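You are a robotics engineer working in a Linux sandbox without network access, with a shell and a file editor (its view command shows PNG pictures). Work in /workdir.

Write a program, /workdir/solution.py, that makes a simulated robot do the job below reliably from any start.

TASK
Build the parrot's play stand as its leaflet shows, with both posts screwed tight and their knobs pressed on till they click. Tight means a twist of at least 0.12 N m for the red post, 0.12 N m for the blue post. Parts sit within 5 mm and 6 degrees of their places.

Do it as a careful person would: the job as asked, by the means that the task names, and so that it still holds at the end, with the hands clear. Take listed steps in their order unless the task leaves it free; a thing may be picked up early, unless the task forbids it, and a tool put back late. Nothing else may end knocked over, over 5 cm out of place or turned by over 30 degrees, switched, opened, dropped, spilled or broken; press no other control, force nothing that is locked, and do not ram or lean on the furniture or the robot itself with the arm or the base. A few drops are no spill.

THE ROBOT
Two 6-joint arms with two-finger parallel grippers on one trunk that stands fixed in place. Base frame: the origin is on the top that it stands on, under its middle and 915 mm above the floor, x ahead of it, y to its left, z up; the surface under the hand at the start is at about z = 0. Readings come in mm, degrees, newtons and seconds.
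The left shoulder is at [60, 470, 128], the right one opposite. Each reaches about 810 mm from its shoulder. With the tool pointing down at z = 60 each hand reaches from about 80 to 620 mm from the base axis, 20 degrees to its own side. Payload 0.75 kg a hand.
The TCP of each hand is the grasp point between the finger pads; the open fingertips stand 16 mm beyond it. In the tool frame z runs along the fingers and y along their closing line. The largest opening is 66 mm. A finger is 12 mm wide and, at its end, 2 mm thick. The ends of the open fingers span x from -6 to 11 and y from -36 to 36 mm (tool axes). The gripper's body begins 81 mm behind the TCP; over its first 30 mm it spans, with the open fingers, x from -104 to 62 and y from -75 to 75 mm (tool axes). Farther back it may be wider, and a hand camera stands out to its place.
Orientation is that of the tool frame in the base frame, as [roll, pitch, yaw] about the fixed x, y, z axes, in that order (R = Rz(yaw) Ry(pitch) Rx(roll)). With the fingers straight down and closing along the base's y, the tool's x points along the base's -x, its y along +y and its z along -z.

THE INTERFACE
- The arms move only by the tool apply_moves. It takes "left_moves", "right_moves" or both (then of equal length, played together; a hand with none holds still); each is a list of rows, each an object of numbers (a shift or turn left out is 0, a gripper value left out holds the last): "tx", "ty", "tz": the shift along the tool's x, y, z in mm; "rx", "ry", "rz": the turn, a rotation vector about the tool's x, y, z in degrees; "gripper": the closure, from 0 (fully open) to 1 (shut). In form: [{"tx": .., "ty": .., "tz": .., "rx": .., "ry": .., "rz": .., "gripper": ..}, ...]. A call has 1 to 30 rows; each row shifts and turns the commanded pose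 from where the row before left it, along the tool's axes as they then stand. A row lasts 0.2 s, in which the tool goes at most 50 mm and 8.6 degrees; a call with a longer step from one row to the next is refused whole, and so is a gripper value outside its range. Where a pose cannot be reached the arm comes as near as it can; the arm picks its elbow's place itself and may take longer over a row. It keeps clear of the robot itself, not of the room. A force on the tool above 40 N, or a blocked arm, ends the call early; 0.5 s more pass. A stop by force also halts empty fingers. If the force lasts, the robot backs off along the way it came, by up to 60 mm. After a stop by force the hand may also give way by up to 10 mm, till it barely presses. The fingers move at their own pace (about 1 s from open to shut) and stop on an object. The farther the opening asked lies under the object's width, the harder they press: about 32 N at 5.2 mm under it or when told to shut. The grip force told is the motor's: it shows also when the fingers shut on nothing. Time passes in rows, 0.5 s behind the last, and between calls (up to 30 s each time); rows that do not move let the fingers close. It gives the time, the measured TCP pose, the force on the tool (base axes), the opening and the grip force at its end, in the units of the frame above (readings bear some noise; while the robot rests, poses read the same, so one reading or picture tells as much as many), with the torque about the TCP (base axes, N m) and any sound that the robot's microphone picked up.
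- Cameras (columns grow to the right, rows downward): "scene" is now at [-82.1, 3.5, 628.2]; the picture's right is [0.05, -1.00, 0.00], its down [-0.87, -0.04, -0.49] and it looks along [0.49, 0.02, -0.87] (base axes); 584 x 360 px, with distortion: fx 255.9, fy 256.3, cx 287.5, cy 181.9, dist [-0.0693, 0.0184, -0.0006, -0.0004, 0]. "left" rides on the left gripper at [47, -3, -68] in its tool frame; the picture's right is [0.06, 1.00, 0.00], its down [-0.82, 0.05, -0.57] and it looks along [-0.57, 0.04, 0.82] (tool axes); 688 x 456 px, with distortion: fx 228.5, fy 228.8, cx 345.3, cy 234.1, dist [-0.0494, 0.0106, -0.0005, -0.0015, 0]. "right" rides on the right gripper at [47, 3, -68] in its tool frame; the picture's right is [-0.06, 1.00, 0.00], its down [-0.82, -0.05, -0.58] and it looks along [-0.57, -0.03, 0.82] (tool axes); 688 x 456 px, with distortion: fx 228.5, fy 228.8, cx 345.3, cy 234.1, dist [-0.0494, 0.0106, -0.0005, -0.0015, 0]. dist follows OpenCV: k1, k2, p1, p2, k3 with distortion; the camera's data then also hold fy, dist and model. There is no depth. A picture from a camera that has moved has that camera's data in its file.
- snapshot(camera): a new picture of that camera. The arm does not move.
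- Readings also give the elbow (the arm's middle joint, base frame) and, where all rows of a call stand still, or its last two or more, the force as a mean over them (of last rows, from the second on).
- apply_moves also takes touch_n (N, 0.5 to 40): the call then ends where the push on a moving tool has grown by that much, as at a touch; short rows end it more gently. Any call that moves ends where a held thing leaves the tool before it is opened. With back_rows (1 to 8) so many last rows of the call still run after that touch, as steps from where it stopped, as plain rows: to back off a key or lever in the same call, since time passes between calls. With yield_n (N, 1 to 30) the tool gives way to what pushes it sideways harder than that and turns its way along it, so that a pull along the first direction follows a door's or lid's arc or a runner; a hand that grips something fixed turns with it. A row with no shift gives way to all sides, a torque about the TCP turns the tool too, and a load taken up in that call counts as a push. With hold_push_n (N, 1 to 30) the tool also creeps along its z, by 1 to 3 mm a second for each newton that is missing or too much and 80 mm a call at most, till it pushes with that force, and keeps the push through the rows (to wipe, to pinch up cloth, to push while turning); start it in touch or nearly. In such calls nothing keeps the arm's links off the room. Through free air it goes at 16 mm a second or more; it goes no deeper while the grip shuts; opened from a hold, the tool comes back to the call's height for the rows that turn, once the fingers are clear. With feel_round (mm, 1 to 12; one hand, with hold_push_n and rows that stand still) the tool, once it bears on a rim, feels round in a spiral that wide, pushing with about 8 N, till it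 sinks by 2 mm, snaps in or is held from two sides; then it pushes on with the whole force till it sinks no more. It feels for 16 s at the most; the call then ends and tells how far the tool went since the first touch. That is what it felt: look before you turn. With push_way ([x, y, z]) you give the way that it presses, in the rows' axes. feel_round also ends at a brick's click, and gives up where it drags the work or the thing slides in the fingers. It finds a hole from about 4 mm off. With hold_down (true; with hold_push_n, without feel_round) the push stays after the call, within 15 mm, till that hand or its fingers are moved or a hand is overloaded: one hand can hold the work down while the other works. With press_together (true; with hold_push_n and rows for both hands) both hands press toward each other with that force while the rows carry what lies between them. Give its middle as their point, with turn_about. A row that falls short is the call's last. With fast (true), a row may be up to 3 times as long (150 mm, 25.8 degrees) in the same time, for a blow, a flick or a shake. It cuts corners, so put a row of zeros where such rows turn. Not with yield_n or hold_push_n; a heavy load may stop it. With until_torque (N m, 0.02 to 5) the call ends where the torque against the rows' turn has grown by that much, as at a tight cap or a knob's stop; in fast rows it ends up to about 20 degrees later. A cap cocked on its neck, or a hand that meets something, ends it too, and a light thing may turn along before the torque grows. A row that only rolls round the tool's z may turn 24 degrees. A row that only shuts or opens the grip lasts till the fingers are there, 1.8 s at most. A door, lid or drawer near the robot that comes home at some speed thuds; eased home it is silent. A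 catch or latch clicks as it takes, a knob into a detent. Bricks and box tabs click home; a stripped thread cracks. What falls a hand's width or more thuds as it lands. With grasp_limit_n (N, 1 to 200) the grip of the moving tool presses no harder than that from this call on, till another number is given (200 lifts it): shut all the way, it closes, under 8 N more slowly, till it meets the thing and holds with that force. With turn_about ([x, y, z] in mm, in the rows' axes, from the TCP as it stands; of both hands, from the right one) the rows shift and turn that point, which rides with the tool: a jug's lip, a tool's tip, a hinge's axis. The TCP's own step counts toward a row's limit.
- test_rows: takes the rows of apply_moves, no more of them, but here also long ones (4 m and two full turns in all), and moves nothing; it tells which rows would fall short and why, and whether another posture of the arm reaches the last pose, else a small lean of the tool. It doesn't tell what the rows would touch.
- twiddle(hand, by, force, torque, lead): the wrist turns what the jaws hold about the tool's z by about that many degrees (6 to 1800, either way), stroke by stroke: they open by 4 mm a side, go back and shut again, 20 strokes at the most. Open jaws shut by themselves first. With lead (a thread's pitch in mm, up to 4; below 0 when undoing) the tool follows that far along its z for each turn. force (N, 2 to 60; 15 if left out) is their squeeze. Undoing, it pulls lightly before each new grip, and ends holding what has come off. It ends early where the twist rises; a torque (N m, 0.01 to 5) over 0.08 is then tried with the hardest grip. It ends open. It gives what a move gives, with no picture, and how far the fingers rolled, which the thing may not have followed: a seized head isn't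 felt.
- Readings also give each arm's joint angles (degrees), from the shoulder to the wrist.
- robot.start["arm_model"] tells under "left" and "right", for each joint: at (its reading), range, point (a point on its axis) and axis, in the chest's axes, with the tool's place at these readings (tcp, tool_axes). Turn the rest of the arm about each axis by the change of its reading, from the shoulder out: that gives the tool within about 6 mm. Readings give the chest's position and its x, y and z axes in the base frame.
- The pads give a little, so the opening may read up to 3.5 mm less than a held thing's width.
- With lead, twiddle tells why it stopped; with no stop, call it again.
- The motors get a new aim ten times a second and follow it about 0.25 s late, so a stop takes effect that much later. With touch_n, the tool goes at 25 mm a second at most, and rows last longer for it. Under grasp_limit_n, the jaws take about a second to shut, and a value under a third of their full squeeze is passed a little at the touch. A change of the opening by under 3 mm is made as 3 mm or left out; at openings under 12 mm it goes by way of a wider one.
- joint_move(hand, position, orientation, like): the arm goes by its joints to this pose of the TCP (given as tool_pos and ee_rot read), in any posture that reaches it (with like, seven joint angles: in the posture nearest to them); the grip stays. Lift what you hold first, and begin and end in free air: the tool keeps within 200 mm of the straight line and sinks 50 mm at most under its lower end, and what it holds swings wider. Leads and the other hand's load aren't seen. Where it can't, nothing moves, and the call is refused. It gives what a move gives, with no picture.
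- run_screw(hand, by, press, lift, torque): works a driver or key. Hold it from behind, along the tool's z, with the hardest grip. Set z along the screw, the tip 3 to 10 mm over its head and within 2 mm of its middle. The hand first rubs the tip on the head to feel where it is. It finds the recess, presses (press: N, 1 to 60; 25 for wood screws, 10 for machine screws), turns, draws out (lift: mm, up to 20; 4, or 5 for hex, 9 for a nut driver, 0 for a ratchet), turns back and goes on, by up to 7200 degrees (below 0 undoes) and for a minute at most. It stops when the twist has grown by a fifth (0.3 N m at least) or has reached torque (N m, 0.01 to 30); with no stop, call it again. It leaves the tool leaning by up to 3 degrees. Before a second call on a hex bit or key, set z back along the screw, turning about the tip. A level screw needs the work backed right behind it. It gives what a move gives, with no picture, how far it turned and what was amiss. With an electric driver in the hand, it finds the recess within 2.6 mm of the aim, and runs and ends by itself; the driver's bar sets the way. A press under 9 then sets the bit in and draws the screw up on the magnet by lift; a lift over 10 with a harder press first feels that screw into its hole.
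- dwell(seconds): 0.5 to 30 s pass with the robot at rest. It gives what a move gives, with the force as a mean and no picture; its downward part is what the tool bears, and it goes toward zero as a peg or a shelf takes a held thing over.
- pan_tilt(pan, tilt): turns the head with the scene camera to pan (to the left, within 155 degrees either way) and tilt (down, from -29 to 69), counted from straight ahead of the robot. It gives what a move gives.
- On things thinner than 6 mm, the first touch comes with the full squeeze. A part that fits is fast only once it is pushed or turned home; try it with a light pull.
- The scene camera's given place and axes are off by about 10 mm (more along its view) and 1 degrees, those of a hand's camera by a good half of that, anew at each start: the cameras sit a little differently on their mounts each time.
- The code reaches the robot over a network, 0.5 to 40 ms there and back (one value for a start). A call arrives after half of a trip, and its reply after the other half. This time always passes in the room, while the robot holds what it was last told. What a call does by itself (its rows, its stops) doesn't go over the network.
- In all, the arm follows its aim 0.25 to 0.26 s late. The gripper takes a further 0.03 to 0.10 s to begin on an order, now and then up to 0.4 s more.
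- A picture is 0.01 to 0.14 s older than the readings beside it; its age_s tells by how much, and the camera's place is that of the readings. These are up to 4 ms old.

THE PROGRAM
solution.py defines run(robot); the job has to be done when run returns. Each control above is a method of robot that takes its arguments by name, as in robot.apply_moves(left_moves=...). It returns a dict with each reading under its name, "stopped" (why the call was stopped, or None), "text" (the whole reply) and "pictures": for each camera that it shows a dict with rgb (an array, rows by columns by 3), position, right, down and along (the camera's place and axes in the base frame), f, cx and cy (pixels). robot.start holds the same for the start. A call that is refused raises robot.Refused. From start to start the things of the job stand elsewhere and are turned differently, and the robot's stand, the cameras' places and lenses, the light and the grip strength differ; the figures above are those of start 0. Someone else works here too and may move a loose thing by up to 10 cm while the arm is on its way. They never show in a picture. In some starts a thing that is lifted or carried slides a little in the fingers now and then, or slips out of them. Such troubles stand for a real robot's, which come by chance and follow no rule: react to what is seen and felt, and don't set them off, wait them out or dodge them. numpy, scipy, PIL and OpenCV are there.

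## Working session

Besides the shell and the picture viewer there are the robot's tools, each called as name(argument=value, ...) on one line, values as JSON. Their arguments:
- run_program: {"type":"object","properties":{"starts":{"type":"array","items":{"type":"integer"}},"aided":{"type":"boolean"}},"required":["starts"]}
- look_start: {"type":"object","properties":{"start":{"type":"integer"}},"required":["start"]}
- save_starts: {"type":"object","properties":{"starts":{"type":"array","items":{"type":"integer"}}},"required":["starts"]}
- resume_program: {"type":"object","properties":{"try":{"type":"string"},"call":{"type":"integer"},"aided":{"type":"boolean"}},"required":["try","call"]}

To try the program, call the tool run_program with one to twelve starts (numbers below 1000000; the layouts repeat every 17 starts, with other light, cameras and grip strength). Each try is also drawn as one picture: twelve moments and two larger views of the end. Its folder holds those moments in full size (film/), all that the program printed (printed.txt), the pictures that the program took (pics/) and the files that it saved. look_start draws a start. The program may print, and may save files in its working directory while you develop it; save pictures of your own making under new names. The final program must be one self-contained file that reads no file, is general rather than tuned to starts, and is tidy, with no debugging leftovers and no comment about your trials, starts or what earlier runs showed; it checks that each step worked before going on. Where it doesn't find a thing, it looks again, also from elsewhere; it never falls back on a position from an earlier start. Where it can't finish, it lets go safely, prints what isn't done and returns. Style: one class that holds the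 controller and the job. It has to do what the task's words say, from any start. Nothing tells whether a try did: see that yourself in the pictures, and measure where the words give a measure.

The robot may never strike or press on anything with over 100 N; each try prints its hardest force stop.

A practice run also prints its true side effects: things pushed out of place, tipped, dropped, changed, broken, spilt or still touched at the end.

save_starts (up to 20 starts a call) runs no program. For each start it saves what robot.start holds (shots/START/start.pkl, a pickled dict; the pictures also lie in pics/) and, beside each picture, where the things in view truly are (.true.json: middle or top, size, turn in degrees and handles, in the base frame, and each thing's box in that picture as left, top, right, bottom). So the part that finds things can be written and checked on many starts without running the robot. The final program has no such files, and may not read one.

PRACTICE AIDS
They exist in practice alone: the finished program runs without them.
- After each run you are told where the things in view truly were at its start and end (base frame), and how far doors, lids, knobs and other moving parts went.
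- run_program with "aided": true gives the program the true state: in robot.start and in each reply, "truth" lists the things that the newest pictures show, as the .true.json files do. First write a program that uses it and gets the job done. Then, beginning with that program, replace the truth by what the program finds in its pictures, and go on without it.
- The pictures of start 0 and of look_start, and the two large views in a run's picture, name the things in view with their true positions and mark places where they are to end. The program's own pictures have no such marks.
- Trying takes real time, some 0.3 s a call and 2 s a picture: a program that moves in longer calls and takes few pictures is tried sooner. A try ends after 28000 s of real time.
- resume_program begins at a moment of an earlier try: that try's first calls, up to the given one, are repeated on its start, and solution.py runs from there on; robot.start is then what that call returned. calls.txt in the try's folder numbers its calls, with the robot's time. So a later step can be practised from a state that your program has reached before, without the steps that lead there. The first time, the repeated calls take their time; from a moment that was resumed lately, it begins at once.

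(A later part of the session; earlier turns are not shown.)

```bash
cd /workdir; cat src/f_belief.py
```

```text
# ---------------------------------------------------------------- the controller and the job

PLAY = np.array([1.0, 1.0, 1.0, 0.22, 0.22, 0.22])  # how far a tool may lie from where its arm's model puts it
MISFIT = np.array([0.12, 0.12, 0.12, 0.0012, 0.0012, 0.0012, 0.35])  # of a shape in one picture: mm, radians, pixels
WRIST, SHOULDER_JOINT = np.array([0, 0, 0, 1, 1, 1.0]), np.eye(6)[1]
WORK_AREA = np.array([[-60.0, -630.0], [500.0, 630.0]])
SURVEY_SPOTS = {'left': [(250, 60), (240, 250)], 'right': [(260, -200), (340, -390)]}
TALLEST_PART = 215.0
SURROUNDINGS = [shape(solids=[solid]) for solid in (
    box(475, 600, -200, 200, 0, 100), box(505, 600, -640, 460, 0, 150), box(600, 660, -640, 460, 0, 330),
    box(410, 620, -800, -640, 0, 340), drum(50, 0, 70), box(-150, 18, -32, 32, 0, 120), box(-150, 0, -25, 25, 0, 220),
    box(-150, -25, -25, 25, 0, 560), box(-150, -10, -60, 60, 560, 700))]


def area_around(spot, reach=170.0):
    return np.clip(spot + np.array([[-reach], [reach]]), *WORK_AREA)


class Trouble(Exception):
    """A step did not go as it should."""


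class Blocked(Trouble):
    """No hand can take a part where it lies."""


class PlayStandBuilder:
    """Keeps a belief about the arms, cameras and parts, corrects it from pictures, and builds the stand.

    The belief is a tree of nodes, each with its pose in its parent's frame, and one covariance over all of them.
    """

    def __init__(self, robot):
        self.robot = robot
        self.reading = robot.start
        self.covariance = np.zeros((0, 0))
        self.nodes = []
        self.fixed = self.new_unknowns(np.zeros(6))
        self.arms = {hand: self.new_arm(hand) for hand in HANDS}
        self.cameras = {hand: arm.camera for hand, arm in self.arms.items()}
        self.cameras['scene'] = self.new_node(None, camera_pose(robot.start['pictures']['scene']), (9, 9, 11, 1, 1, 1))
        self.things = {name: self.new_thing(name, form) for name, form in kit().items()}
        self.base = self.things['base']
        self.surveying, self.watching, self.clicked = True, False, False

    # ------------------------------------------------------------ belief

    def new_unknowns(self, spreads):
        count = len(self.covariance)
        self.covariance = np.pad(self.covariance, (0, len(spreads)))
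        self.covariance[count:, count:] = np.diag(np.square(spreads))
        return np.arange(count, count + len(spreads))

    def new_node(self, parent, place, spreads, arm=None, **more):
        self.nodes.append(Record(parent=parent, place=place, at=self.new_unknowns(spreads), arm=arm, **more))
        return self.nodes[-1]

    def new_thing(self, name, form):
        """A thing is found while its place is known, and fast once it is screwed tight or has clicked; home is where it stood."""
        kind = next((word for word in name.split() if word in STYLES), 'base')
        return self.new_node(None, np.eye(4), np.zeros(6), name=name, form=form, kind=kind, style=STYLES.get(kind),
                             ends=STYLES[kind].ends if kind in STYLES else None, seat=seats().get(name),
                             home=np.eye(4), found=False, fast=kind not in ('post', 'knob'), share=0.0, shown=0.0)

    def new_arm(self, hand):
        """An arm's unknowns: its stand, each joint's offset and sag, the play that is left, and the camera's mount."""
        q = joints_of(self.reading, hand)
        told = links(hand, q)[0]
        arm = Record(hand=hand, q=q, aim=told, aim_known=False, calibrated=False, held=None, grasped=0.0, closure=0.0, opening=OPEN, errors=np.zeros(12),
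                     bias=np.zeros(6), trail=TRAIL.copy(), trail_covariance=TRAIL_SPREAD[:, None] ** 2 * np.eye(3),
                     at=self.new_unknowns([1.2, 1.2, 1.2, 2.2, 2.2, 2.5, 0, 0.12, 0.2, 0.5, 0.5, 0]),
                     mount=inverse(told) @ camera_pose(self.robot.start['pictures'][hand]))
        stand = self.new_node(None, pose(SHOULDERS[hand]), (2, 2, 2, 0.3, 0.3, 0))
        arm.tool = self.new_node(stand, np.eye(4), PLAY, arm, ends=np.outer(BOTH, 15 * Y))
        arm.camera = self.new_node(arm.tool, arm.mount, (6, 6, 6, 0.5, 0.5, 0.5))
        return arm

    def locate(self, node):
        """The pose of a node, and how each unknown would shift and turn it (as a twist about the origin)."""
        outer, slopes = self.locate(node.parent) if node.parent else (np.eye(4), np.zeros((6, len(self.covariance))))
        if node.arm:
            arm, load = node.arm, burdens(node.arm.hand, node.arm.q)
            outer = outer @ pose(-SHOULDERS[arm.hand])
            tool, points, axes = links(arm.hand, arm.q + arm.errors[:6] + arm.errors[6:] * load)
            joints = twists(apply(outer, points), axes @ outer[:3, :3].T)
            slopes[:, arm.at] = np.c_[joints, joints * load]
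            outer = outer @ tool
        place = outer @ node.place
        slopes[:3, node.at[:3]] = outer[:3, :3]
        slopes[:, node.at[3:]] = twists(place[:3, 3], outer[:3, :3].T)
        return place, slopes

    def where(self, node):
        return self.locate(node)[0]

    def known(self):
        return [thing for thing in self.things.values() if thing.found and (thing.parent is not self.base or self.base.found)]

    def put(self, thing, place, spreads, parent=None):
        """Starts the belief about a thing afresh; place and spreads are in the frame of its new parent."""
        thing.parent, thing.place = parent, place
        self.covariance[thing.at] = self.covariance[:, thing.at] = 0
        self.loosen(thing, spreads)

    def loosen(self, node, spreads):
        self.covariance[node.at, node.at] += np.square(spreads)

    def allow_slip(self, arm, amount):
        """Allows for the held thing having slid between the pads by about so much, or swung about them."""
        thing = arm.held
        ways = block_diag(np.eye(3), np.eye(3))
        ways[:3, 3:] = twists(6 * Z - thing.place[:3, 3], np.eye(3))[:3]
        ways *= amount * np.array([1, 0.3, 1, 0.5, 2, 0.5])
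        self.covariance[np.ix_(thing.at, thing.at)] += ways @ ways.T

    def correct(self, change):
        for node in self.nodes:
            node.place = nudged(node.place, change[node.at])
        for arm in self.arms.values():
            arm.errors = arm.errors + change[arm.at]

    def follow(self, arm, q):
        """Takes in new joint angles; the farther the tool went, the less is known of its play."""
        step = gap(links(arm.hand, arm.q)[0], links(arm.hand, q)[0])
        arm.q = q
        kept = np.exp(-(length(step[:3]) + 3 * length(step[3:])) / 250)
        arm.tool.place = nudged(np.eye(4), kept * gap(np.eye(4), arm.tool.place))
        self.covariance[arm.tool.at] *= kept
        self.covariance[:, arm.tool.at] *= kept
        self.loosen(arm.tool, PLAY * np.sqrt((1.08 if step.any() else 1.02) - kept ** 2))

    def note(self, reading):
        """Takes in a reply of the robot, and tells what went amiss in that call, if anything."""
        self.reading = reading
        self.clicked |= 'snap' in reading['text']
        for hand, arm in self.arms.items():
            self.follow(arm, joints_of(reading, hand))
            arm.opening = max(reading[hand + '_opening'], 0.0)
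        for arm in self.arms.values():
            if arm.held and arm.opening < 3:
                thing, arm.held = arm.held, None
                self.put(thing, self.where(thing), np.zeros(6))
                thing.found = False
                self.guess_aim(arm)
                raise Trouble(f'the {thing.name} has slipped out of the fingers')
            if arm.held and abs(arm.opening - arm.grasped) > 2:
                self.allow_slip(arm, 3)
                arm.grasped = arm.opening
        return reading['stopped'] or ('a pose is out of reach' if 'out of reach' in reading['text'] else None)

    # ------------------------------------------------------------ seeing

    def study(self, camera, picture, things, spheres):
        """Corrects the belief so that the things lie on their edges in the picture.

        Each thing is left with how many of its edge points showed and the share of them that matched.
        """
        change, trusted, count = np.zeros(len(self.covariance)), np.ones(len(things)), len(things)
        for rounds in range(12):
            picture.pose, eye_slopes = self.locate(camera)
            places, slopes = zip(*[self.locate(thing) for thing in things])
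            marks = visible_marks(picture, [(thing.form, place) for thing, place in zip(things, places)], spheres)
            owned = (marks.owners == np.arange(count)[:, None]).astype(float)
            if not len(marks.points):
                shown = share = np.zeros(count)
                break
            middles = np.array([apply(place, thing.form.middle) for thing, place in zip(things, places)])
            moves = np.array(slopes) - eye_slopes
            moves[:, :3] += np.cross(moves[:, 3:], middles[:, :, None], axis=1)
            linked = moves.reshape(6 * count, -1) @ self.covariance
            expected = linked @ moves.reshape(6 * count, -1).T
            grain = np.maximum(0.4 * length(marks.slopes), 1.0)
            rates = np.c_[marks.slopes, cross(marks.points - middles[marks.owners], marks.slopes), grain]
            own = expected.reshape(count, 6, count, 6)[np.arange(count), :, np.arange(count)]
            scatter = np.sqrt(np.abs(np.einsum('ni,nij,nj->n', rates[:, :6], own[marks.owners], rates[:, :6])))
            extra = np.minimum(3 * scatter, 45) * 0.6 ** rounds
            reaches = 2 * grain + extra
            offsets, found = find_edges(picture, marks, reaches)
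            last = rounds > 0 and np.percentile(extra / grain, 95) < 1.2 or rounds == 11
            misses, so_far = -offsets, (moves @ change).ravel()
            for narrowing in (2, 3, 4, 5, 5):
                widths = np.maximum(reaches / narrowing, 0.6 * grain)
                weights = (found * marks.weights * trusted[marks.owners] / np.maximum(widths, 0.9 * grain) ** 2
                           / (1 + (misses / widths) ** 2) ** 1.5)
                firm = ((owned * weights) @ (rates[:, :, None] * rates[:, None]).reshape(-1, 49)).reshape(-1, 7, 7)
                pull = ((owned * weights * offsets) @ rates)[..., None]
                eased = np.linalg.solve(np.eye(7) + firm * MISFIT ** 2, np.concatenate([firm, pull], 2))
                firm = block_diag(*eased[:, :6, :6])
                gain = np.linalg.inv(np.eye(6 * count) + firm @ expected)
                total = linked.T @ gain @ (firm @ so_far + eased[:, :6, 7].ravel())
                misses = ((moves @ (total - change))[marks.owners] * rates[:, :6]).sum(1) - offsets
                shown = owned @ marks.weights
                share = owned @ (marks.weights * found * (np.abs(misses) < 1.1 * grain)) / np.maximum(shown, 1)
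                if last and narrowing == 4:
                    trusted = (share > 0.3) & (shown > 4)
            self.correct(total - change)
            change = total
            if last:
                self.covariance -= linked.T @ gain @ firm @ linked
                self.covariance = (self.covariance + self.covariance.T) / 2
                break
        picture.pose = self.where(camera)
        for k, thing in enumerate(things):
            thing.shown, thing.share = shown[k], share[k]

    def calibrate(self, arm, picture):
        """Finds how a hand's camera sits on its mount, from the dark fingers in its picture; tells whether they matched."""
        fingers = Record(parent=arm.tool, place=np.eye(4), at=self.fixed, arm=None, form=finger_shape(OPEN))
        picture.pose = arm.mount
        marks = visible_marks(picture, [(fingers.form, fingers.place)], NO_SPHERES)
        shifts = lattice(*[np.arange(-16.5, 17, 1.5)] * 3)
        pixels = pixels_of(picture, marks.points - shifts[:, None])
        contrast = sample(picture.light, pixels + 4 * marks.normals) - sample(picture.light, pixels - 4 * marks.normals)
        best = shifts[np.minimum(contrast, 1).mean(1).argmax()]
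        self.put(arm.camera, shifted(arm.mount, best), (1.5, 1.5, 1.5, 0.5, 0.5, 0.5), arm.tool)
        self.study(arm.camera, picture, [fingers], NO_SPHERES)
        self.report('mount', arm.hand, best, gap(arm.mount, arm.camera.place), fingers.share)
        return fingers.share > 0.78

    def take_picture(self, name):
        """A picture with its camera's believed pose; that of a hand has its own fingers blanked out."""
        picture = develop(self.robot.snapshot(camera=name)['pictures'][name])
        if name in HANDS:
            arm = self.arms[name]
            if self.surveying and not arm.calibrated:
                arm.calibrated = self.calibrate(arm, picture)
            blank_fingers(picture, arm.camera.place, arm.opening)
        picture.pose = self.where(self.cameras[name])
        return picture

    def other_arms(self, name):
        return np.vstack([self.arm_spheres(arm) for hand, arm in self.arms.items() if hand != name])

    def look(self, name, picture=None):
        """Takes a picture and corrects the belief from it, with more doubt where it does not match at first."""
        picture = picture or self.take_picture(name)
        things, spheres, before, best = self.known(), self.other_arms(name), self.memory(), None
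        for doubt in (0, 1, 3, 7):
            self.recall(before)
            for arm in self.arms.values():
                self.loosen(arm.tool, min(doubt, 3) * PLAY * (arm.hand == name))
                if arm.held:
                    self.allow_slip(arm, doubt)
            self.loosen(self.base, doubt * np.array([1.5, 1.5, 0, 0, 0, 0.5]))
            self.study(self.cameras[name], picture, things, spheres)
            matches = [(thing.share, thing.shown) for thing in things]
            score = sum(share * np.sqrt(shown) for share, shown in matches) / max(sum(np.sqrt(shown) for _, shown in matches), 1)
            main = min([thing.share for thing in things if thing.shown > 20 and (thing is self.base or self.holder(thing))
                        or thing.shown > 40 and thing.kind == 'post' and thing.fast], default=1)
            if best is None or score + main > best[0] + 0.06:
                best = (score + main, self.memory(), matches)
            if score > 0.6 and main > 0.6 or doubt == 3 and main > 0.45:
                break
        self.recall(best[1])
        for thing, (share, shown) in zip(things, best[2]):
            thing.share, thing.shown = share, shown
        picture.pose = self.where(self.cameras[name])
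        return picture

    def holder(self, thing):
        return next((arm for arm in self.arms.values() if arm.held is thing), None)

    def pin(self, name, picture, thing, found):
        """Corrects the belief so that the thing shows about where a search of the picture has found it."""
        points = thing.form.middle + 0.6 * thing.form.radius * turnable(thing.form, found) * spokes(4) @ found[:3, :3]
        place, slopes = self.locate(thing)
        slopes = slopes - self.locate(self.cameras[name])[1]
        misses = (pixels_of(picture, apply(found, points)) - pixels_of(picture, apply(place, points))).ravel()
        rates = np.vstack([(pixels_of(picture, point + np.eye(3)) - pixels_of(picture, point)).T
                           @ (slopes[:3] + np.cross(slopes[3:], point, axis=0)) for point in apply(place, points)])
        noise = (4 if thing is self.base else 2.5) ** 2 * np.eye(len(misses))
        gain = self.covariance @ rates.T @ np.linalg.inv(rates @ self.covariance @ rates.T + noise)
        self.covariance -= gain @ rates @ self.covariance
        self.correct(gain @ misses)
        picture.pose = self.where(self.cameras[name])

    def memory(self):
        return ([(node.parent, node.place) for node in self.nodes], [arm.errors for arm in self.arms.values()],
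                self.covariance.copy())

    def recall(self, memory):
        for node, (parent, place) in zip(self.nodes, memory[0]):
            node.parent, node.place = parent, place
        for arm, errors in zip(self.arms.values(), memory[1]):
            arm.errors = errors
        self.covariance = memory[2].copy()

    def find(self, name, picture, thing, area=WORK_AREA, anyhow=False, afresh=True):
        """Searches a picture for a thing within the area, and tells whether it was there.

        With anyhow it may also have fallen, or lie on the base.  Unless afresh, the thing is taken to be where it was
        and the camera to be off.
        """
        camera, before, best = self.cameras[name], self.memory(), Record(merit=0.0)
        others = [other for other in self.known() if other is not thing and other.parent is not thing]
        spheres = np.vstack([self.other_arms(name), *[moved_spheres(self.where(other), other.form.beads)
                                                       for other in others if other is not self.base]])
        floors, slack = ([0], 0.1) if thing is self.base else ([TRAY_FLOOR / 2, BASE_TOP], 4) if anyhow else ([TRAY_FLOOR], 0.5)

        def possible(place, floor):
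            beads = moved_spheres(place, thing.form.beads)
            return self.room(beads, others).min() > -4 and (floor < BASE_TOP or self.room(beads - [0, 0, 9, 0], others).min() < 0)

        places = [(score, place) for floor in floors for lie in thing.form.lies[:None if anyhow else 1]
                  for score, place in likely_places(picture, thing.form, lie, floor, *area)[:40]
                  if score > 0.5 and (not afresh or possible(place, floor))]
        for score, place in sorted(places, key=lambda found: -found[0])[:8]:
            if afresh:
                self.put(thing, place, (100, 100, slack, slack, slack, 30 * turnable(thing.form, place)))
            self.pin(name, picture, thing, place)
            self.study(camera, picture, [thing], spheres)
            self.report('  cand', thing.name, name, round(float(score), 2), place[:3, 3], round(thing.share, 2), round(thing.shown))
            if thing.share > 0.55 and thing.shown > 10 and score * thing.share > max(best.merit, 0.36):
                best = Record(merit=score * thing.share, belief=self.memory(), match=(thing.share, thing.shown))
            self.recall(before)
            picture.pose = self.where(camera)
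            if best.merit > 0.7:
                break
        if best.merit:
            self.recall(best.belief)
            picture.pose = self.where(camera)
            thing.found, (thing.share, thing.shown) = True, best.match
        return best.merit > 0

    def has_moved(self, name, picture, thing):
        """Tells whether a loose thing matches a picture better nearby than where it was; if so it is believed there."""
        before, match, middle = self.memory(), (thing.share, thing.shown), apply(self.where(thing), thing.form.middle)
        if (self.find(name, picture, thing, area_around(middle[:2], 125), anyhow=True) and thing.share > match[0] + 0.2
                and length((apply(self.where(thing), thing.form.middle) - middle)[:2]) > 5):
            self.report('MOVED', thing.name, match, thing.share, middle, self.where(thing)[:3, 3])
            return True
        self.recall(before)
        picture.pose = self.where(self.cameras[name])
        thing.share, thing.shown = match
        return False

    def report(self, *words):
        print(*words)
```

```bash
cd /workdir; cat src/h_survey.py; grep -n "mount" runs/051_start64/out.txt | head -30; sed -n 1,60p runs/051_start64/out.txt | cut -c1-200
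```

```text
    # ------------------------------------------------------------ finding the parts

    def survey(self):
        """Finds every part, and learns how each arm and camera lies to its readings."""
        for arm in self.arms.values():
            self.park(arm)
        picture = self.take_picture('scene')
        self.find('scene', picture, self.base)
        for name, thing in self.things.items():
            if name.split()[0] in HUES:
                self.find('scene', picture, thing)
        for hand, spots in SURVEY_SPOTS.items():
            for spot in spots:
                picture = self.view(self.arms[hand], spot)
                if picture and spot is spots[0]:
                    self.find(hand, picture, self.base, afresh=not self.base.found)
                if picture:
                    self.look(hand, picture)
                    for thing in self.things.values():
                        if not thing.found and thing is not self.base:
                            self.find(hand, picture, thing, area_around(spot))
            self.park(self.arms[hand])
        for thing in self.things.values():
            if not thing.found:
                with suppress(Trouble):
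                    self.search(thing, WORK_AREA.mean(0))
            thing.home = self.where(thing)
        self.surveying = False

    def look_at(self, spot, distance=370.0):
        """Looks down on a spot with each free hand that can, the nearer one first; yields the hand and its picture."""
        for hand in sorted(HANDS, key=lambda hand: length(SHOULDERS[hand][:2] - spot)):
            if not self.arms[hand].held:
                self.park(self.other(self.arms[hand]))
                picture = self.view(self.arms[hand], spot, distance)
                if picture:
                    yield hand, self.look(hand, picture)

    def is_there(self, thing):
        """Tells whether a close look shows a thing where it is believed to be."""
        self.loosen(thing, (1.5, 1.5, 0, 0, 0, turnable(thing.form, thing.place)))
        distance = 370 if self.surveying else 230 + thing.form.radius
        for hand, picture in self.look_at(apply(self.where(thing), thing.form.middle)[:2], distance):
            if thing.share > 0.55 and thing.shown > 10:
                return True
        return False

    def search(self, thing, around):
        """Looks for a thing, standing or fallen: around a spot, from the head, and then ever farther from the spot."""
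        def views():
            for hand, picture in self.look_at(around):
                yield hand, picture, area_around(around)
            for arm in self.arms.values():
                self.park(arm)
            yield 'scene', self.look('scene'), WORK_AREA
            grid = lattice((100, 350), np.arange(-500, 501, 200), [0])[:, :2]
            for spot in grid[np.argsort(length(grid - around))]:
                for hand, picture in islice(self.look_at(spot), 1):
                    yield hand, picture, area_around(spot)

        thing.found = False
        for name, picture, area in views():
            thing.found = self.find(name, picture, thing, area, anyhow=not self.surveying) and self.is_there(thing)
            if thing.found:
                return
        raise Trouble(f'the {thing.name} is nowhere to be seen')
8:   7    10 mount left [-7.5  6.   1.5] [-7.61  4.22  1.69 -0.14  0.38 -0.69] 0.98
15:  12    21 mount right [-9.   1.5  7.5] [-9.91  1.5   7.68 -0.06  0.24  0.01] 0.31
21:  14    25 mount right [-4.5  4.5 16.5] [-4.62  4.15 16.78  0.24  0.55 -0.04] 0.49
44:  20    40 mount right [-9.   1.5 15. ] [-8.81  1.54 15.12  0.13  0.64 -0.08] 0.47
51:  24    48 mount right [-4.5  4.5 16.5] [-4.32  4.07 17.76  0.2   0.56 -0.07] 0.48
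54:  30    64 mount right [-4.5 -1.5 10.5] [-4.72 -1.05 10.96  0.01  0.43 -0.08] 0.55
57:  36    78 mount right [-3.  -1.5 16.5] [-3.82 -1.04 16.3   0.03  0.48 -0.09] 0.55
59:  38    82 mount right [-4.5 -1.5 12. ] [-4.84 -0.63 11.59  0.06  0.65  0.18] 0.7
62:  44    97 mount right [-3.  -1.5 16.5] [-3.6  -1.05 16.43 -0.07  0.31 -0.01] 0.51
65:  50   110 mount right [-4.5 -1.5 10.5] [-4.82 -0.9  10.87  0.1   0.63 -0.02] 0.61
68:  56   129 mount right [-9.   1.5  9. ] [-9.9   1.57  9.31  0.14  0.52 -0.11] 0.48
72:  64   145 mount right [-9.   1.5 15. ] [-8.77  1.55 15.27  0.16  0.6  -0.09] 0.47
80:  68   153 mount right [-4.5  4.5 16.5] [-4.6   4.17 16.72  0.24  0.52 -0.04] 0.55
83:  74   168 mount right [-4.5 -1.5 10.5] [-4.57 -1.   11.02 -0.1   0.37  0.04] 0.57
86:  80   183 mount right [-3.  -1.5 16.5] [-3.81 -1.04 16.3   0.02  0.47 -0.09] 0.56
88:  82   187 mount right [-4.5 -1.5 12. ] [-4.84 -0.62 11.61  0.06  0.64  0.19] 0.68
91:  88   202 mount right [-3.   1.5  3. ] [-1.93  1.77  1.    0.11  0.2  -0.03] 0.59
94:  94   215 mount right [ 12.   10.5 -16.5] [ 12.21  11.22 -16.76   0.34   0.13  -0.45] 0.35
97: 100   234 mount right [-9.   1.5  9. ] [-9.93  1.57  9.19  0.13  0.51 -0.09] 0.45
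101: 108   250 mount right [-7.5  1.5 16.5] [-8.15  1.42 17.66  0.09  0.66 -0.14] 0.58
105: 112   258 mount right [-3.  -1.5 16.5] [-3.79 -1.08 16.4  -0.03  0.39 -0.11] 0.5
108: 118   274 mount right [-4.5 -1.5 13.5] [-4.78 -0.44 12.23  0.08  0.46  0.32] 0.58
111: 124   288 mount right [-3.  -1.5 16.5] [-3.84 -1.02 16.28  0.05  0.51 -0.1 ] 0.56
113: 126   292 mount right [-4.5 -1.5 10.5] [-4.7  -0.83 11.05 -0.04  0.58  0.12] 0.71
116: 132   306 mount right [ 10.5 -10.5  -6. ] [ 10.13 -10.34  -6.06  -0.25   0.1    0.07] 0.33
123: 139   321 mount right [ 0.   1.5 10.5] [-0.08  1.78 10.01  0.14  0.16 -0.04] 0.48
126: 146   341 mount right [-10.5   1.5   3. ] [-11.05   1.6    3.5    0.12   0.61  -0.13] 0.47
132: 154   357 mount right [-7.5  1.5 16.5] [-8.14  1.41 17.61  0.11  0.6  -0.16] 0.51
136: 158   365 mount right [ 9.  -9.  -4.5] [ 9.  -9.  -4.5  0.   0.  -0. ] 0.18
139: 164   381 mount right [-4.5 -1.5 13.5] [-4.75 -0.44 12.3   0.07  0.46  0.32] 0.61
   5     6   cand base scene 0.99 [290. -98.   0.] 0.97 298
   5     6   cand red post scene 0.83 [314. 326.   8.] 0.82 62
   5     6   cand blue post scene 0.84 [322. 252.   8.] 0.84 58
   5     6   cand red knob scene 1.0 [232. 332.   5.] 1.0 18
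   5     6   cand blue knob scene 1.0 [238. 270.   5.] 1.0 17
   5     6   cand yellow ring scene 0.99 [ 390. -468.    5.] 0.9 26
   5     6   cand green ring scene 1.0 [242. 196.   5.] 0.98 32
   7    10 mount left [-7.5  6.   1.5] [-7.61  4.22  1.69 -0.14  0.38 -0.69] 0.98
   7    10   cand base left 0.89 [ 270. -114.    0.] 0.93 341
   7    10   look left [-0.35  0.17  0.22  0.03  0.   -0.04] bb:92/340 yr:21/20
   7    10   cand perch left 1.0 [250. 134.   5.] 0.98 190
   9    14   look left [-0.39  0.32 -0.    0.02 -0.12 -0.02] bb:91/179
   9    14   cand cup 1 left 0.91 [142. 310.   5.] 0.85 112
   9    14   cand cup 2 left 0.86 [150. 222.   5.] 0.81 81
  12    21 mount right [-9.   1.5  7.5] [-9.91  1.5   7.68 -0.06  0.24  0.01] 0.31
  12    21   look right [-0.  0. -0.  0.  0.  0.] bb:1/379 rp:0/57 bp:0/84 yr:0/47 gr:0/30 pp:0/78
  12    21   cand rung 1 right 0.84 [ 358.  -340.    12.3] 0.16 86
  12    21   cand rung 2 right 0.84 [ 358.  -340.    12.3] 0.16 86
  12    21   cand rung 3 right 0.84 [ 358.  -340.    12.3] 0.16 86
  12    21   cand rung 4 right 0.84 [ 358.  -340.    12.3] 0.16 86
  14    25 mount right [-4.5  4.5 16.5] [-4.62  4.15 16.78  0.24  0.55 -0.04] 0.49
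  14    25   look right [-0.33  5.94  2.35  1.91 -0.12 -1.54] bb:9/453 yr:0/47
  14    25   cand rung 1 right 0.67 [ 358.  -342.    12.3] 0.19 66
  14    25   cand rung 1 right 0.62 [ 350.  -372.    12.3] 0.43 71
  14    25   cand rung 1 right 0.6 [ 350.  -322.    12.3] 0.07 67
  14    25   cand rung 1 right 0.55 [ 408.  -372.    12.3] 0.41 64
  14    25   cand rung 1 right 0.53 [ 440.  -248.    12.3] 0.36 50
  14    25   cand rung 2 right 0.67 [ 358.  -342.    12.3] 0.19 66
  14    25   cand rung 2 right 0.62 [ 350.  -372.    12.3] 0.43 71
  14    25   cand rung 2 right 0.6 [ 350.  -322.    12.3] 0.07 67
  14    25   cand rung 2 right 0.55 [ 408.  -372.    12.3] 0.41 64
  14    25   cand rung 2 right 0.53 [ 440.  -248.    12.3] 0.36 50
  14    25   cand rung 3 right 0.67 [ 358.  -342.    12.3] 0.19 66
  14    25   cand rung 3 right 0.62 [ 350.  -372.    12.3] 0.43 71
  14    25   cand rung 3 right 0.6 [ 350.  -322.    12.3] 0.07 67
  14    25   cand rung 3 right 0.55 [ 408.  -372.    12.3] 0.41 64
  14    25   cand rung 3 right 0.53 [ 440.  -248.    12.3] 0.36 50
  14    25   cand rung 4 right 0.67 [ 358.  -342.    12.3] 0.19 66
  14    25   cand rung 4 right 0.62 [ 350.  -372.    12.3] 0.43 71
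  14    25   cand rung 4 right 0.6 [ 350.  -322.    12.3] 0.07 67
  14    25   cand rung 4 right 0.55 [ 408.  -372.    12.3] 0.41 64
  14    25   cand rung 4 right 0.53 [ 440.  -248.    12.3] 0.36 50
  17    33   look left [ 0.16 -0.3  -0.43 -0.15  0.16 -0.1 ] bb:94/398
  20    40 mount right [-9.   1.5 15. ] [-8.81  1.54 15.12  0.13  0.64 -0.08] 0.47
  20    40   look right [-0.5  -0.2  -2.33 -0.38  0.31 -0.  ] bb:0/442 rp:2/69 bp:0/74 gr:12/31 pp:1/126 c1:31/22
  22    45   look scene [ 0.2   0.03 -0.06 -0.    0.02 -0.  ] bb:96/298
  22    45   cand side 1 scene 0.65 [ 358. -348.    5.] 0.25 78
  22    45   cand side 1 scene 0.63 [ 426. -308.    5.] 0.35 55
  22    45   cand side 1 scene 0.62 [ 396. -350.    5.] 0.83 71
  22    45   cand side 1 scene 0.62 [ 340. -354.    5.] 0.77 72
  24    48 mount right [-4.5  4.5 16.5] [-4.32  4.07 17.76  0.2   0.56 -0.07] 0.48
  24    48   look right [-0.5  -0.15  0.31  0.21 -0.1  -0.  ] bb:17/413 yr:0/56 s1:0/119
  27    55   look left [0.24 0.11 0.35 0.06 0.13 0.1 ] bb:86/231
  30    64 mount right [-4.5 -1.5 10.5] [-4.72 -1.05 10.96  0.01  0.43 -0.08] 0.55
  30    64   look right [ 0. -0. -0.  0.  0.  0.] bb:0/384 rp:0/80 bp:0/86 gr:0/30 pp:0/90 c1:8/22 c2:0/28
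  33    72   look left [ 0.32  0.06 -1.08  0.07  0.05 -0.09] bb:96/290
  36    78 mount right [-3.  -1.5 16.5] [-3.82 -1.04 16.3   0.03  0.48 -0.09] 0.55
  36    78   look right [-0.39 -0.35  0.69  0.15 -0.12 -0.21] bb:9/460 pp:7/112 c2:7/46
  38    82 mount right [-4.5 -1.5 12. ] [-4.84 -0.63 11.59  0.06  0.65  0.18] 0.7
  38    82   look right [-0.  0.  0. -0. -0.  0.] bb:0/263 rp:0/67 bp:0/70 yr:0/68 pp:0/93
```

```bash
cd /workdir; cat src/d_vision.py; cat src/c_parts.py
```

```text
# ---------------------------------------------------------------- pictures

# Hue angle (from, to) and saturation (from, to) of each paint in the plane of log(R/G) and log(G/B).
PAINTS = {'wood': (42, 88, 0.1, 0.66), 'red': (-16, 11, 0.45, 9), 'blue': (-142, -98, 0.3, 9),
          'green': (112, 158, 0.28, 9), 'yellow': (69, 100, 0.47, 9), 'orange': (15, 52, 0.48, 9)}


def ramp(value, middle, width):
    return np.clip((value - middle) / width + 0.5, 0, 1)


def camera_pose(data):
    return pose(data['position'], Rotation.from_matrix(np.array([data['right'], data['down'], data['along']]).T).as_matrix())


def develop(data):
    """A picture with its lens, its camera's pose as read, and its colours set against the white."""
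    rgb = np.asarray(data['rgb'], np.float32)
    soft = cv2.GaussianBlur(rgb, (0, 0), 0.7)
    log = np.log(soft + 10)
    a, b = log[..., 0] - log[..., 1], log[..., 1] - log[..., 2]
    pale = (soft.min(2) > 100) & (soft.max(2) < 252)
    white = np.zeros(2)
    for reach in (0.2, 0.12, 0.08):
        near = pale & (np.hypot(a - white[0], b - white[1]) < reach)
        if near.sum() > 1500:
            white = np.array([np.median(a[near]), np.median(b[near])])
    a, b = a - white[0], b - white[1]
    return Record(rgb=soft, light=log.mean(2), hue=np.degrees(np.arctan2(b, a)), strength=np.hypot(a, b),
                  focal=np.array([data['f'], data.get('fy', data['f'])]), centre=np.array([data['cx'], data['cy']]),
                  lens=np.array(data.get('dist', np.zeros(5)), float), size=np.array(rgb.shape[1::-1]),
                  pose=camera_pose(data), free=np.ones(rgb.shape[:2], np.uint8), maps={})


def paint_map(picture, hue):
    """How much each pixel looks like that paint, from 0 to 1.  In a glare, paints look paler and yellower."""
    if hue not in picture.maps:
        a0, a1, s0, s1 = PAINTS[hue]
        brightness = picture.rgb.max(2)
        glare = ramp(brightness, 220, 60)
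        strength = picture.strength / (1 - 0.3 * glare)
        picture.maps[hue] = (ramp(picture.hue, a0, 10) * ramp(picture.hue - 22 * glare, a1, -10) * ramp(strength, s0, 0.5 * s0)
                             * ramp(strength, s1, -0.2) * ramp(brightness, 45, 25)).astype(np.float32)
    return picture.maps[hue]


def project(picture, points):
    """The pixels of points in the camera's frame; what lies behind the camera comes out far off."""
    k1, k2, p1, p2, k3 = picture.lens
    depth = np.maximum(points[..., 2], 1e-3)
    x, y = np.clip(points[..., 0] / depth, -3, 3), np.clip(points[..., 1] / depth, -3, 3)
    r2 = x * x + y * y
    radial = 1 + np.minimum(r2, 4) * (k1 + np.minimum(r2, 4) * (k2 + np.minimum(r2, 4) * k3))
    return np.stack([x * radial + 2 * p1 * x * y + p2 * (r2 + 2 * x * x),
                     y * radial + p1 * (r2 + 2 * y * y) + 2 * p2 * x * y], -1) * picture.focal + picture.centre


def pixels_of(picture, points):
    return project(picture, apply(inverse(picture.pose), points))


def sample(image, pixels):
    pixels = pixels.astype(np.float32)
    return cv2.remap(image, pixels[..., 0], pixels[..., 1], cv2.INTER_LINEAR, borderMode=cv2.BORDER_REPLICATE)


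def in_view(picture, pixels, border=4):
    inside = ((pixels > border) & (pixels < picture.size - 1 - border)).all(-1)
    index = np.clip(np.rint(pixels), 0, picture.size - 1).astype(int)
    return inside & (picture.free[index[..., 1], index[..., 0]] > 0)


def blank_fingers(picture, mount, opening):
    """Marks the pixels that the camera's own fingers cover."""
    corners = np.array([(-38, 9.8, -80), (-2.4, 0, 16), (8, 0, 17), (8, 2.5, 15), (17, 23, -33), (20, 60, -37), (20, 120, -50)])
    covered = np.zeros_like(picture.free)
    for sign in BOTH:
        pixels = project(picture, apply(inverse(mount), (corners + opening / 2 * Y) * [1, sign, 1]))
        pixels = np.vstack([pixels, picture.centre + [sign * 900, 500], [pixels[0, 0], picture.centre[1] + 500]])
        cv2.fillPoly(covered, [np.rint(pixels).astype(np.int32)], 1)
    picture.free[cv2.dilate(covered, np.ones((7, 7))) > 0] = 0


def visible_marks(picture, scene, spheres):
    """The contour points of the things in scene, a list of (shape, pose), that nothing hides."""
    eye = picture.pose[:3, 3]
    rows = []
    for owner, (form, place) in enumerate(scene):
        c = contour(form, apply(inverse(place), eye))
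        rows.append(np.c_[apply(place, c[:, 0:3]), c[:, 3:6] @ place[:3, :3].T, c[:, 6:9] @ place[:3, :3].T, c[:, 9:11],
                          np.full(len(c), owner), apply(place, c[:, 11:])])
    rows = np.vstack(rows)
    rows = rows[((rows[:, :3] - eye) @ picture.pose[:3, 2] > 12) & in_view(picture, pixels_of(picture, rows[:, :3]))]
    hidden = behind_spheres(spheres, eye, rows[:, :3])
    for owner, (form, place) in enumerate(scene):
        middle = apply(place, form.middle) - eye
        near = np.flatnonzero(~hidden & (length(cross(unit(rows[:, :3] - eye), middle)) < form.radius))
        back = inverse(place)
        for solid in form.solids if len(near) else ():
            hidden[near] |= hides(solid, apply(back, eye), apply(back, rows[near, 12:]), np.where(rows[near, 11] == owner, -0.7, 0.6))
    rows = rows[~hidden]
    points = rows[:, :3]
    pixels = pixels_of(picture, points)
    slopes = np.stack([(pixels_of(picture, points + 0.1 * axis) - pixels) / 0.1 for axis in (X, Y, Z)], 2)
    along, outward = (slopes @ rows[:, 3:6, None])[..., 0], (slopes @ rows[:, 6:9, None])[..., 0]
    normals = unit(along)[:, ::-1] * [1, -1]
    normals *= np.sign((outward * normals).sum(1, keepdims=True))
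    return Record(points=points, pixels=pixels, normals=normals, slopes=(normals[:, :, None] * slopes).sum(1),
                  hues=rows[:, 9].astype(int), owners=rows[:, 11].astype(int),
                  weights=np.minimum(length(along) * rows[:, 10] / 2.5, 1.0))


def find_edges(picture, marks, reaches):
    """Searches across each mark, as far as its reach, for its edge: the offset in pixels and whether there was one."""
    offsets = np.arange(-np.ceil(reaches.max()) - 3, np.ceil(reaches.max()) + 3.1, 0.5)
    grid = marks.pixels[:, None] + offsets[:, None] * marks.normals[:, None]
    along = marks.normals[:, None, ::-1] * [1, -1]
    colours = (sample(picture.rgb, grid) + sample(picture.rgb, grid + along) + sample(picture.rgb, grid - along)) / 3
    slope = np.zeros(grid.shape[:2])
    slope[:, 1:-1] = length(colours[:, 2:] - colours[:, :-2])
    fits = np.zeros(grid.shape[:2])
    for index in np.unique(marks.hues):
        rows, hue = marks.hues == index, HUES[index]
        values = sample(paint_map(picture, hue) if hue in PAINTS else picture.light, grid[rows])
        inner, outer = np.roll(values, 4, 1), np.roll(values, -4, 1)
        if hue in PAINTS:
            fits[rows] = inner * (1 - 0.7 * outer) * np.minimum(slope[rows] / 14, 1) * ramp(slope[rows], 40, 200)
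        elif hue == 'steel':
            fits[rows] = np.minimum(slope[rows] / 60, 1)
        else:
            fits[rows] = np.minimum((outer - inner) / (1.2 if hue == 'dark' else 1.0), 1)
    peak = (slope >= np.roll(slope, 1, 1)) & (slope > np.roll(slope, -1, 1)) & (np.abs(offsets) <= reaches[:, None])
    fits *= peak & (fits > 0.1) & in_view(picture, grid, 2)
    best = np.argmax(fits * np.exp(-(offsets / reaches[:, None]) ** 2), 1)
    rows = np.arange(len(best))
    found = fits[rows, best] > 0
    best = np.clip(best, 1, len(offsets) - 2)
    left, middle, right = slope[rows, best - 1], slope[rows, best], slope[rows, best + 1]
    fine = np.clip(0.5 * (left - right) / np.minimum(left - 2 * middle + right, -1e-6), -0.5, 0.5)
    return offsets[best] + 0.5 * fine, found


def top_view(picture, hue, xs, ys, height):
    """What shows at each spot of a level: a paint, or for 'rim k' an edge across the k-th of twelve directions."""
    pixels = pixels_of(picture, lattice(xs, ys, [height])).reshape(len(xs), len(ys), 2)
    seen = in_view(picture, pixels)
    if hue in PAINTS:
        return sample(paint_map(picture, hue), pixels) * seen
    down, right = np.gradient(cv2.GaussianBlur(sample(picture.light, pixels), (0, 0), 0.6), xs[1] - xs[0])
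    way = spokes(24)[int(hue.split()[1])]
    across, along = np.abs(down * way[0] + right * way[1]), np.abs(down * way[1] - right * way[0])
    return cv2.dilate(np.clip((across - 1.5 * along) / 0.04, 0, 1).astype(np.float32), np.ones((2, 2))) * seen


def likely_places(picture, form, lie, floor, low, high, cell=2.0):
    """Where between the corners low and high a shape may lie so on a floor: (score up to 1, pose), best first."""
    lie = shifted(lie, floor * Z)
    rim = int(max(np.abs(apply(lie, points)[:, :2]).max() for points, _, _ in form.probes) * 1.5 / cell) + 1
    span = int(15 / cell)
    xs, ys = [np.arange(a - (rim + span) * cell, b + (rim + span) * cell, cell) for a, b in zip(low, high)]
    size = np.array([len(xs), len(ys)]) - 2 * rim
    best, best_yaw, views = np.full(size, -9.0), np.zeros(size), {}
    for yaw in np.arange(0, max(form.period if lie[2, 2] > 0.9 else 360 * turnable(form, lie), 1), 4.0):
        score = np.zeros(size, np.float32)
        for points, hue, weight in form.probes:
            for x, y, z in apply(about(2, yaw) @ lie, points).round(1):
                if (hue, z) not in views:
                    views[hue, z] = top_view(picture, hue, xs, ys, z).astype(np.float32)
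                i, j = rim + round(x / cell), rim + round(y / cell)
                score += np.float32(weight / len(points)) * views[hue, z][i:i + size[0], j:j + size[1]]
        best_yaw[score > best] = yaw
        best = np.maximum(best, score)
    best = best / sum(max(weight, 0) for _, _, weight in form.probes)
    smooth = cv2.GaussianBlur(best, (0, 0), 0.8)
    peaks = (smooth >= cv2.dilate(smooth, np.ones((2 * span + 1, 2 * span + 1)))) & (best > 0.2)
    peaks = np.argwhere(peaks[span:-span, span:-span]) + span
    return sorted(((best[i, j], flat(xs[i + rim], ys[j + rim], 0, best_yaw[i, j]) @ lie) for i, j in peaks),
                  key=lambda found: -found[0])


# ---------------------------------------------------------------- the kit

TRAY_FLOOR, TRAY_RIM, BASE_TOP = 5.0, 13.0, 26.0
POST_X, POST_Y, STUD, SHOULDER, POST_LENGTH = 108.0, 72.0, 14.0, 174.0, 205.0
SLOT_X, SLOT_Y, SLOT_DEPTH = 45.0, -30.0, 16.0
CUP_X, CUP_Y = 102.4, -54.9
STAIRS = [(-52.5 + 35 * k, 50.0 + 28 * k) for k in range(4)]  # middle and top of each step of a ladder side
NOTCH_DEPTH, PEG = 12.0, 4.4
BOTH = (-1, 1)


def base_shape():
    edges = [prism(rectangle(-140, 140, -110, 110, 0), BASE_TOP * Z, 'wood', 5.0)]
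    probes = [(lattice((-125, -65, -20, 20, 65, 125), (-98, -5, 25), [BASE_TOP]), 'wood', 1.0),
              (spokes(24) * [190, 160, 0] + BASE_TOP * Z, 'wood', -0.3)]
    for sign, hue in zip(BOTH, ('red', 'blue')):
        disc = np.array([sign * POST_X, POST_Y, BASE_TOP])
        edges += [circle(disc, Z, 28.7, hue, True),
                  outline(rectangle(sign * SLOT_X - 4.35, sign * SLOT_X + 4.35, SLOT_Y - 70.4, SLOT_Y + 70.4, BASE_TOP),
                          Z, 'dark', True)]
        probes += [(disc + 21 * spokes(8), hue, 1.0), (disc + 37 * spokes(8), hue, -0.5)]
    return shape(edges, solids=[box(-140, 140, -110, 110, 0, BASE_TOP),
                                *[drum(29, BASE_TOP, BASE_TOP + 8.5, sign * CUP_X, CUP_Y) for sign in BOTH]],
                 probes=probes, period=360)


def post_shape(hue):
    """The origin is the tip of the threaded stud."""
    heights = np.linspace(35, 165, 6)
    return shape([circle(SHOULDER * Z, Z, 11, hue), circle(STUD * Z, -Z, 11, hue), circle(POST_LENGTH * Z, Z, 5, 'wood')],
                 [rod((STUD + 8) * Z, SHOULDER * Z, 11, hue), rod(SHOULDER * Z, (POST_LENGTH - 1) * Z, 5, 'wood')],
                 solids=[drum(3, 0, STUD), drum(11, STUD, SHOULDER), drum(5, SHOULDER, POST_LENGTH)],
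                 probes=[(lattice((-4, 4), (-4, 4), heights), hue, 1.0), (lattice((-14, 14), (-14, 14), heights), hue, -0.4),
                         (lattice([0], [0], (0, 200)), hue, -0.3), (lattice([0], [0], (182, 190, 198)), 'wood', 0.1)],
                 rest=3.0, falls=[pose((-94, 0, 11)) @ about(1, 90)])


def ring_shape(hue):
    edges = [circle(13.7 * Z, Z, 12, hue, side=-1)]
    for top, way in ((16, Z), (0, -Z)):
        edges += [circle(top * Z - 2.3 * way, way, 24, hue, bevel=(1, 0)), circle(top * Z, way, 21.7, hue, bevel=(0, 1))]
    return shape(edges, [rod(2 * Z, 14 * Z, 24, hue)], solids=[drum(6, 0.5, 15.5, *17.5 * way[:2]) for way in spokes(12)],
                 probes=[(18 * spokes(12) + 14 * Z, hue, 1.0), (35 * spokes(12) + 9 * Z, hue, -0.7)])


def knob_shape(hue):
    return shape(ball=(11.9 * Z, 15.7, hue), solids=[drum(14.5, 6.5, 17.5), drum(10.5, 0, 23.5)],
                 probes=[(9 * spokes(8) + 12 * Z, hue, 1.0), (25 * spokes(12) + 12 * Z, hue, -2.0)])


def perch_shape():
    ends = [(sign * POST_X - 12, sign * POST_X + 12) for sign in BOTH]
    along = np.linspace(-114, 114, 14)
    return shape([*[prism(rectangle(*end, -12, 12, 0), 18 * Z, 'wood') for end in ends],
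                  *[circle(np.array([sign * POST_X, 0, 18]), Z, 5.5, 'dark', True, step=2) for sign in BOTH]],
                 [rod((-96, 0, 9), (96, 0, 9), 9, 'wood')],
                 solids=[box(-96, 96, -9, 9, 0, 18, 0), *[box(*end, -12, 12, 0, 18) for end in ends]],
                 probes=[(lattice(along, (-4, 4), [10]), 'wood', 1.0), (lattice(along, (-19, 19), [10]), 'wood', -1.0),
                         (lattice((-130, 130), [0], [10]), 'wood', -0.3)], period=180)


def side_shape():
    """A ladder side stands across x, with its tall end toward +y."""
    corners, solids, inside, outside = [(-70, 0), (70, 0)], [], [], [(0, -80, 25), (0, 80, 25), (0, 80, 105)]
    for middle, top in STAIRS[::-1]:
        floor = top - NOTCH_DEPTH
        corners += [(middle + 17.5, top), (middle + 5.1, top), (middle + 5.1, floor), (middle - 5.1, floor),
                    (middle - 5.1, top), (middle - 17.5, top)]
        solids += [box(-4, 4, middle - 17.5, middle + 17.5, 0, floor), box(-4, 4, middle - 17.5, middle - 5.1, floor - 5, top),
                   box(-4, 4, middle + 5.1, middle + 17.5, floor - 5, top)]
        inside += [(0, middle + shift, height) for shift in (-11, 11) for height in (15, top - 5)]
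        outside += [(0, middle - 5, top + 15), (-12, middle, 0), (12, middle, 0)]
    edges = prism([(-4, y, z) for y, z in corners], 8 * X, 'orange')
    return shape([edges[(edges[:, 2] > 12) | (np.abs(edges[:, 1]) > 45)]], solids=solids, period=360,
                 probes=[(np.array(inside, float), 'orange', 1.0), (np.array(outside, float), 'orange', -0.8)])


def rung_shape():
    """The origin is the middle of the rung, which lies along x."""
    along = np.linspace(-35, 35, 6)
    return shape([circle(sign * end * X, sign * X, radius, 'wood', step=2) for sign in BOTH for end, radius in ((39, 7.5), (55, PEG))],
                 [rod(-39 * X, 39 * X, 7.5, 'wood'), *[rod(sign * 39 * X, sign * 55 * X, PEG, 'wood') for sign in BOTH]],
                 solids=[box(-39, 39, -7.5, 7.5, -7.5, 7.5, 0), box(-55, 55, -PEG, PEG, -PEG, PEG, 0)],
                 probes=[(lattice(along, (-3, 3), [0]), 'wood', 0.75), (lattice((-49, 49), [0], [0]), 'wood', 0.25),
                         (lattice(along, (-15, 15), [0]), 'wood', -1.0), (lattice((-64, 64), [0], [0]), 'wood', -0.5)],
                 period=180, rest=7.3)


def cup_shape():
    return shape([circle(35 * Z, Z, 27.1, 'steel', True)], well=(circle(1.5 * Z, Z, 20.75, 'steel'), 24.5, 35),
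                 solids=[drum(23.3, 0, 17), drum(26.5, 17, 34.5)],
                 probes=[(27.5 * way[None] + 35 * Z, 'rim %d' % (k % 12), 1 / 24) for k, way in enumerate(spokes(24))])


HOLDERS = {'post': shape(solids=[drum(13, -3, STUD)]), 'side': shape(solids=[box(-9, 9, -42, 42, 0, 12)])}  # fixed to the trays


def finger_shape(opening):
    """The edges of the fingers that their own camera sees, in the tool's frame."""
    lines = (((7, 0, 16), (-2.4, 0, 15.9), (0, -1, 0.3)), ((-2.4, 0, 15.9), (-28.86, 7.25, -55), (-0.3, -1, 0)),
             ((7.84, 2.43, 14), (15.29, 19.91, -25), (1, 1, 0)))
    return shape([line((a + opening / 2 * Y) * [1, sign, 1], (b + opening / 2 * Y) * [1, sign, 1], (0.3, 0, -1),
                       np.multiply(out, [1, sign, 1]), 'finger', True, 2.0) for a, b, out in lines for sign in BOTH])


def kit():
    """The shape of each thing by its name, in the order in which they are best searched for."""
    return {'base': base_shape(), 'red post': post_shape('red'), 'blue post': post_shape('blue'),
            'red knob': knob_shape('red'), 'blue knob': knob_shape('blue'),
            'yellow ring': ring_shape('yellow'), 'green ring': ring_shape('green'), 'perch': perch_shape(),
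            **{f'side {k}': side_shape() for k in (1, 2)}, **{f'rung {k}': rung_shape() for k in (1, 2, 3, 4)},
            **{f'cup {k}': cup_shape() for k in (1, 2)}}
```

```bash
cd /workdir; cat dev/ov.py; cat dev/lk.py; ls runs/051_start64 | head; ls runs/051_start64/pics | head -8
```

```text
import sys,glob,cv2,numpy as np,os
os.environ['NOBUILD']='1'
sys.path.insert(0,'/workdir/dev')
from core import tile
d=sys.argv[1] if not sys.argv[1].isdigit() or len(sys.argv[1])==3 and sys.argv[1][0]=='0' and False else None
a=sys.argv[1:]
run=sorted(glob.glob('/workdir/runs/*'))[-1]
if '_' in a[0]: run='/workdir/runs/'+a.pop(0)
crop=None;sc=0.7
ims=[]
for x in a:
    if x.startswith('c='): crop=[int(v) for v in x[2:].split(',')];continue
    if x.startswith('s='): sc=float(x[2:]);continue
    for f in sorted(glob.glob(run+'/ov/%04d_*.jpg'%int(x))):
        im=cv2.imread(f)
        if crop: im=im[crop[1]:crop[3],crop[0]:crop[2]].copy();cv2.putText(im,x,(5,20),0,0.6,(0,255,255),2)
        ims.append(cv2.resize(im,None,fx=sc,fy=sc,interpolation=cv2.INTER_AREA if sc<1 else cv2.INTER_CUBIC))
tile(ims,max(1,min(len(ims),int(1500/ims[0].shape[1]))))
from core import *
import hooks
def load(run,n):
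    d=pickle.load(open('/workdir/runs/%s/lk/%d.pkl'%(run,n),'rb'))
    B=PlayStandBuilder.__new__(PlayStandBuilder);B.__dict__.update(d['state'])
    for k,f in kit().items(): B.things[k].form=f;B.things[k].__dict__.setdefault('home',pose(-99*Z))
    p=develop(d['pic']);p.free=np.unpackbits(d['free'])[:p.free.size].reshape(p.free.shape);name=B.lastname
    p.pose=B.where(B.cameras[name]);B.report=lambda *w:print(*w)
    return B,p,name,d
calls.txt
cp
film
film.png
lk
moves.pkl
out.txt
ov
pics
printed.txt
000_left.json
000_left.png
000_right.json
000_right.png
000_scene.json
000_scene.png
006_scene.json
006_scene.png
```

```bash
cd /workdir; ls runs/051_start64/pics | sed -n 8,30p; python3 dev/ov.py 051_start64 s=1.0 12 14 38 7
```

```text
006_scene.png
008_left.json
008_left.png
011_left.json
011_left.png
015_right.json
015_right.png
017_right.json
017_right.png
021_left.json
021_left.png
025_right.json
025_right.png
028_scene.json
028_scene.png
030_right.json
030_right.png
034_left.json
034_left.png
038_right.json
038_right.png
042_left.json
042_left.png
```

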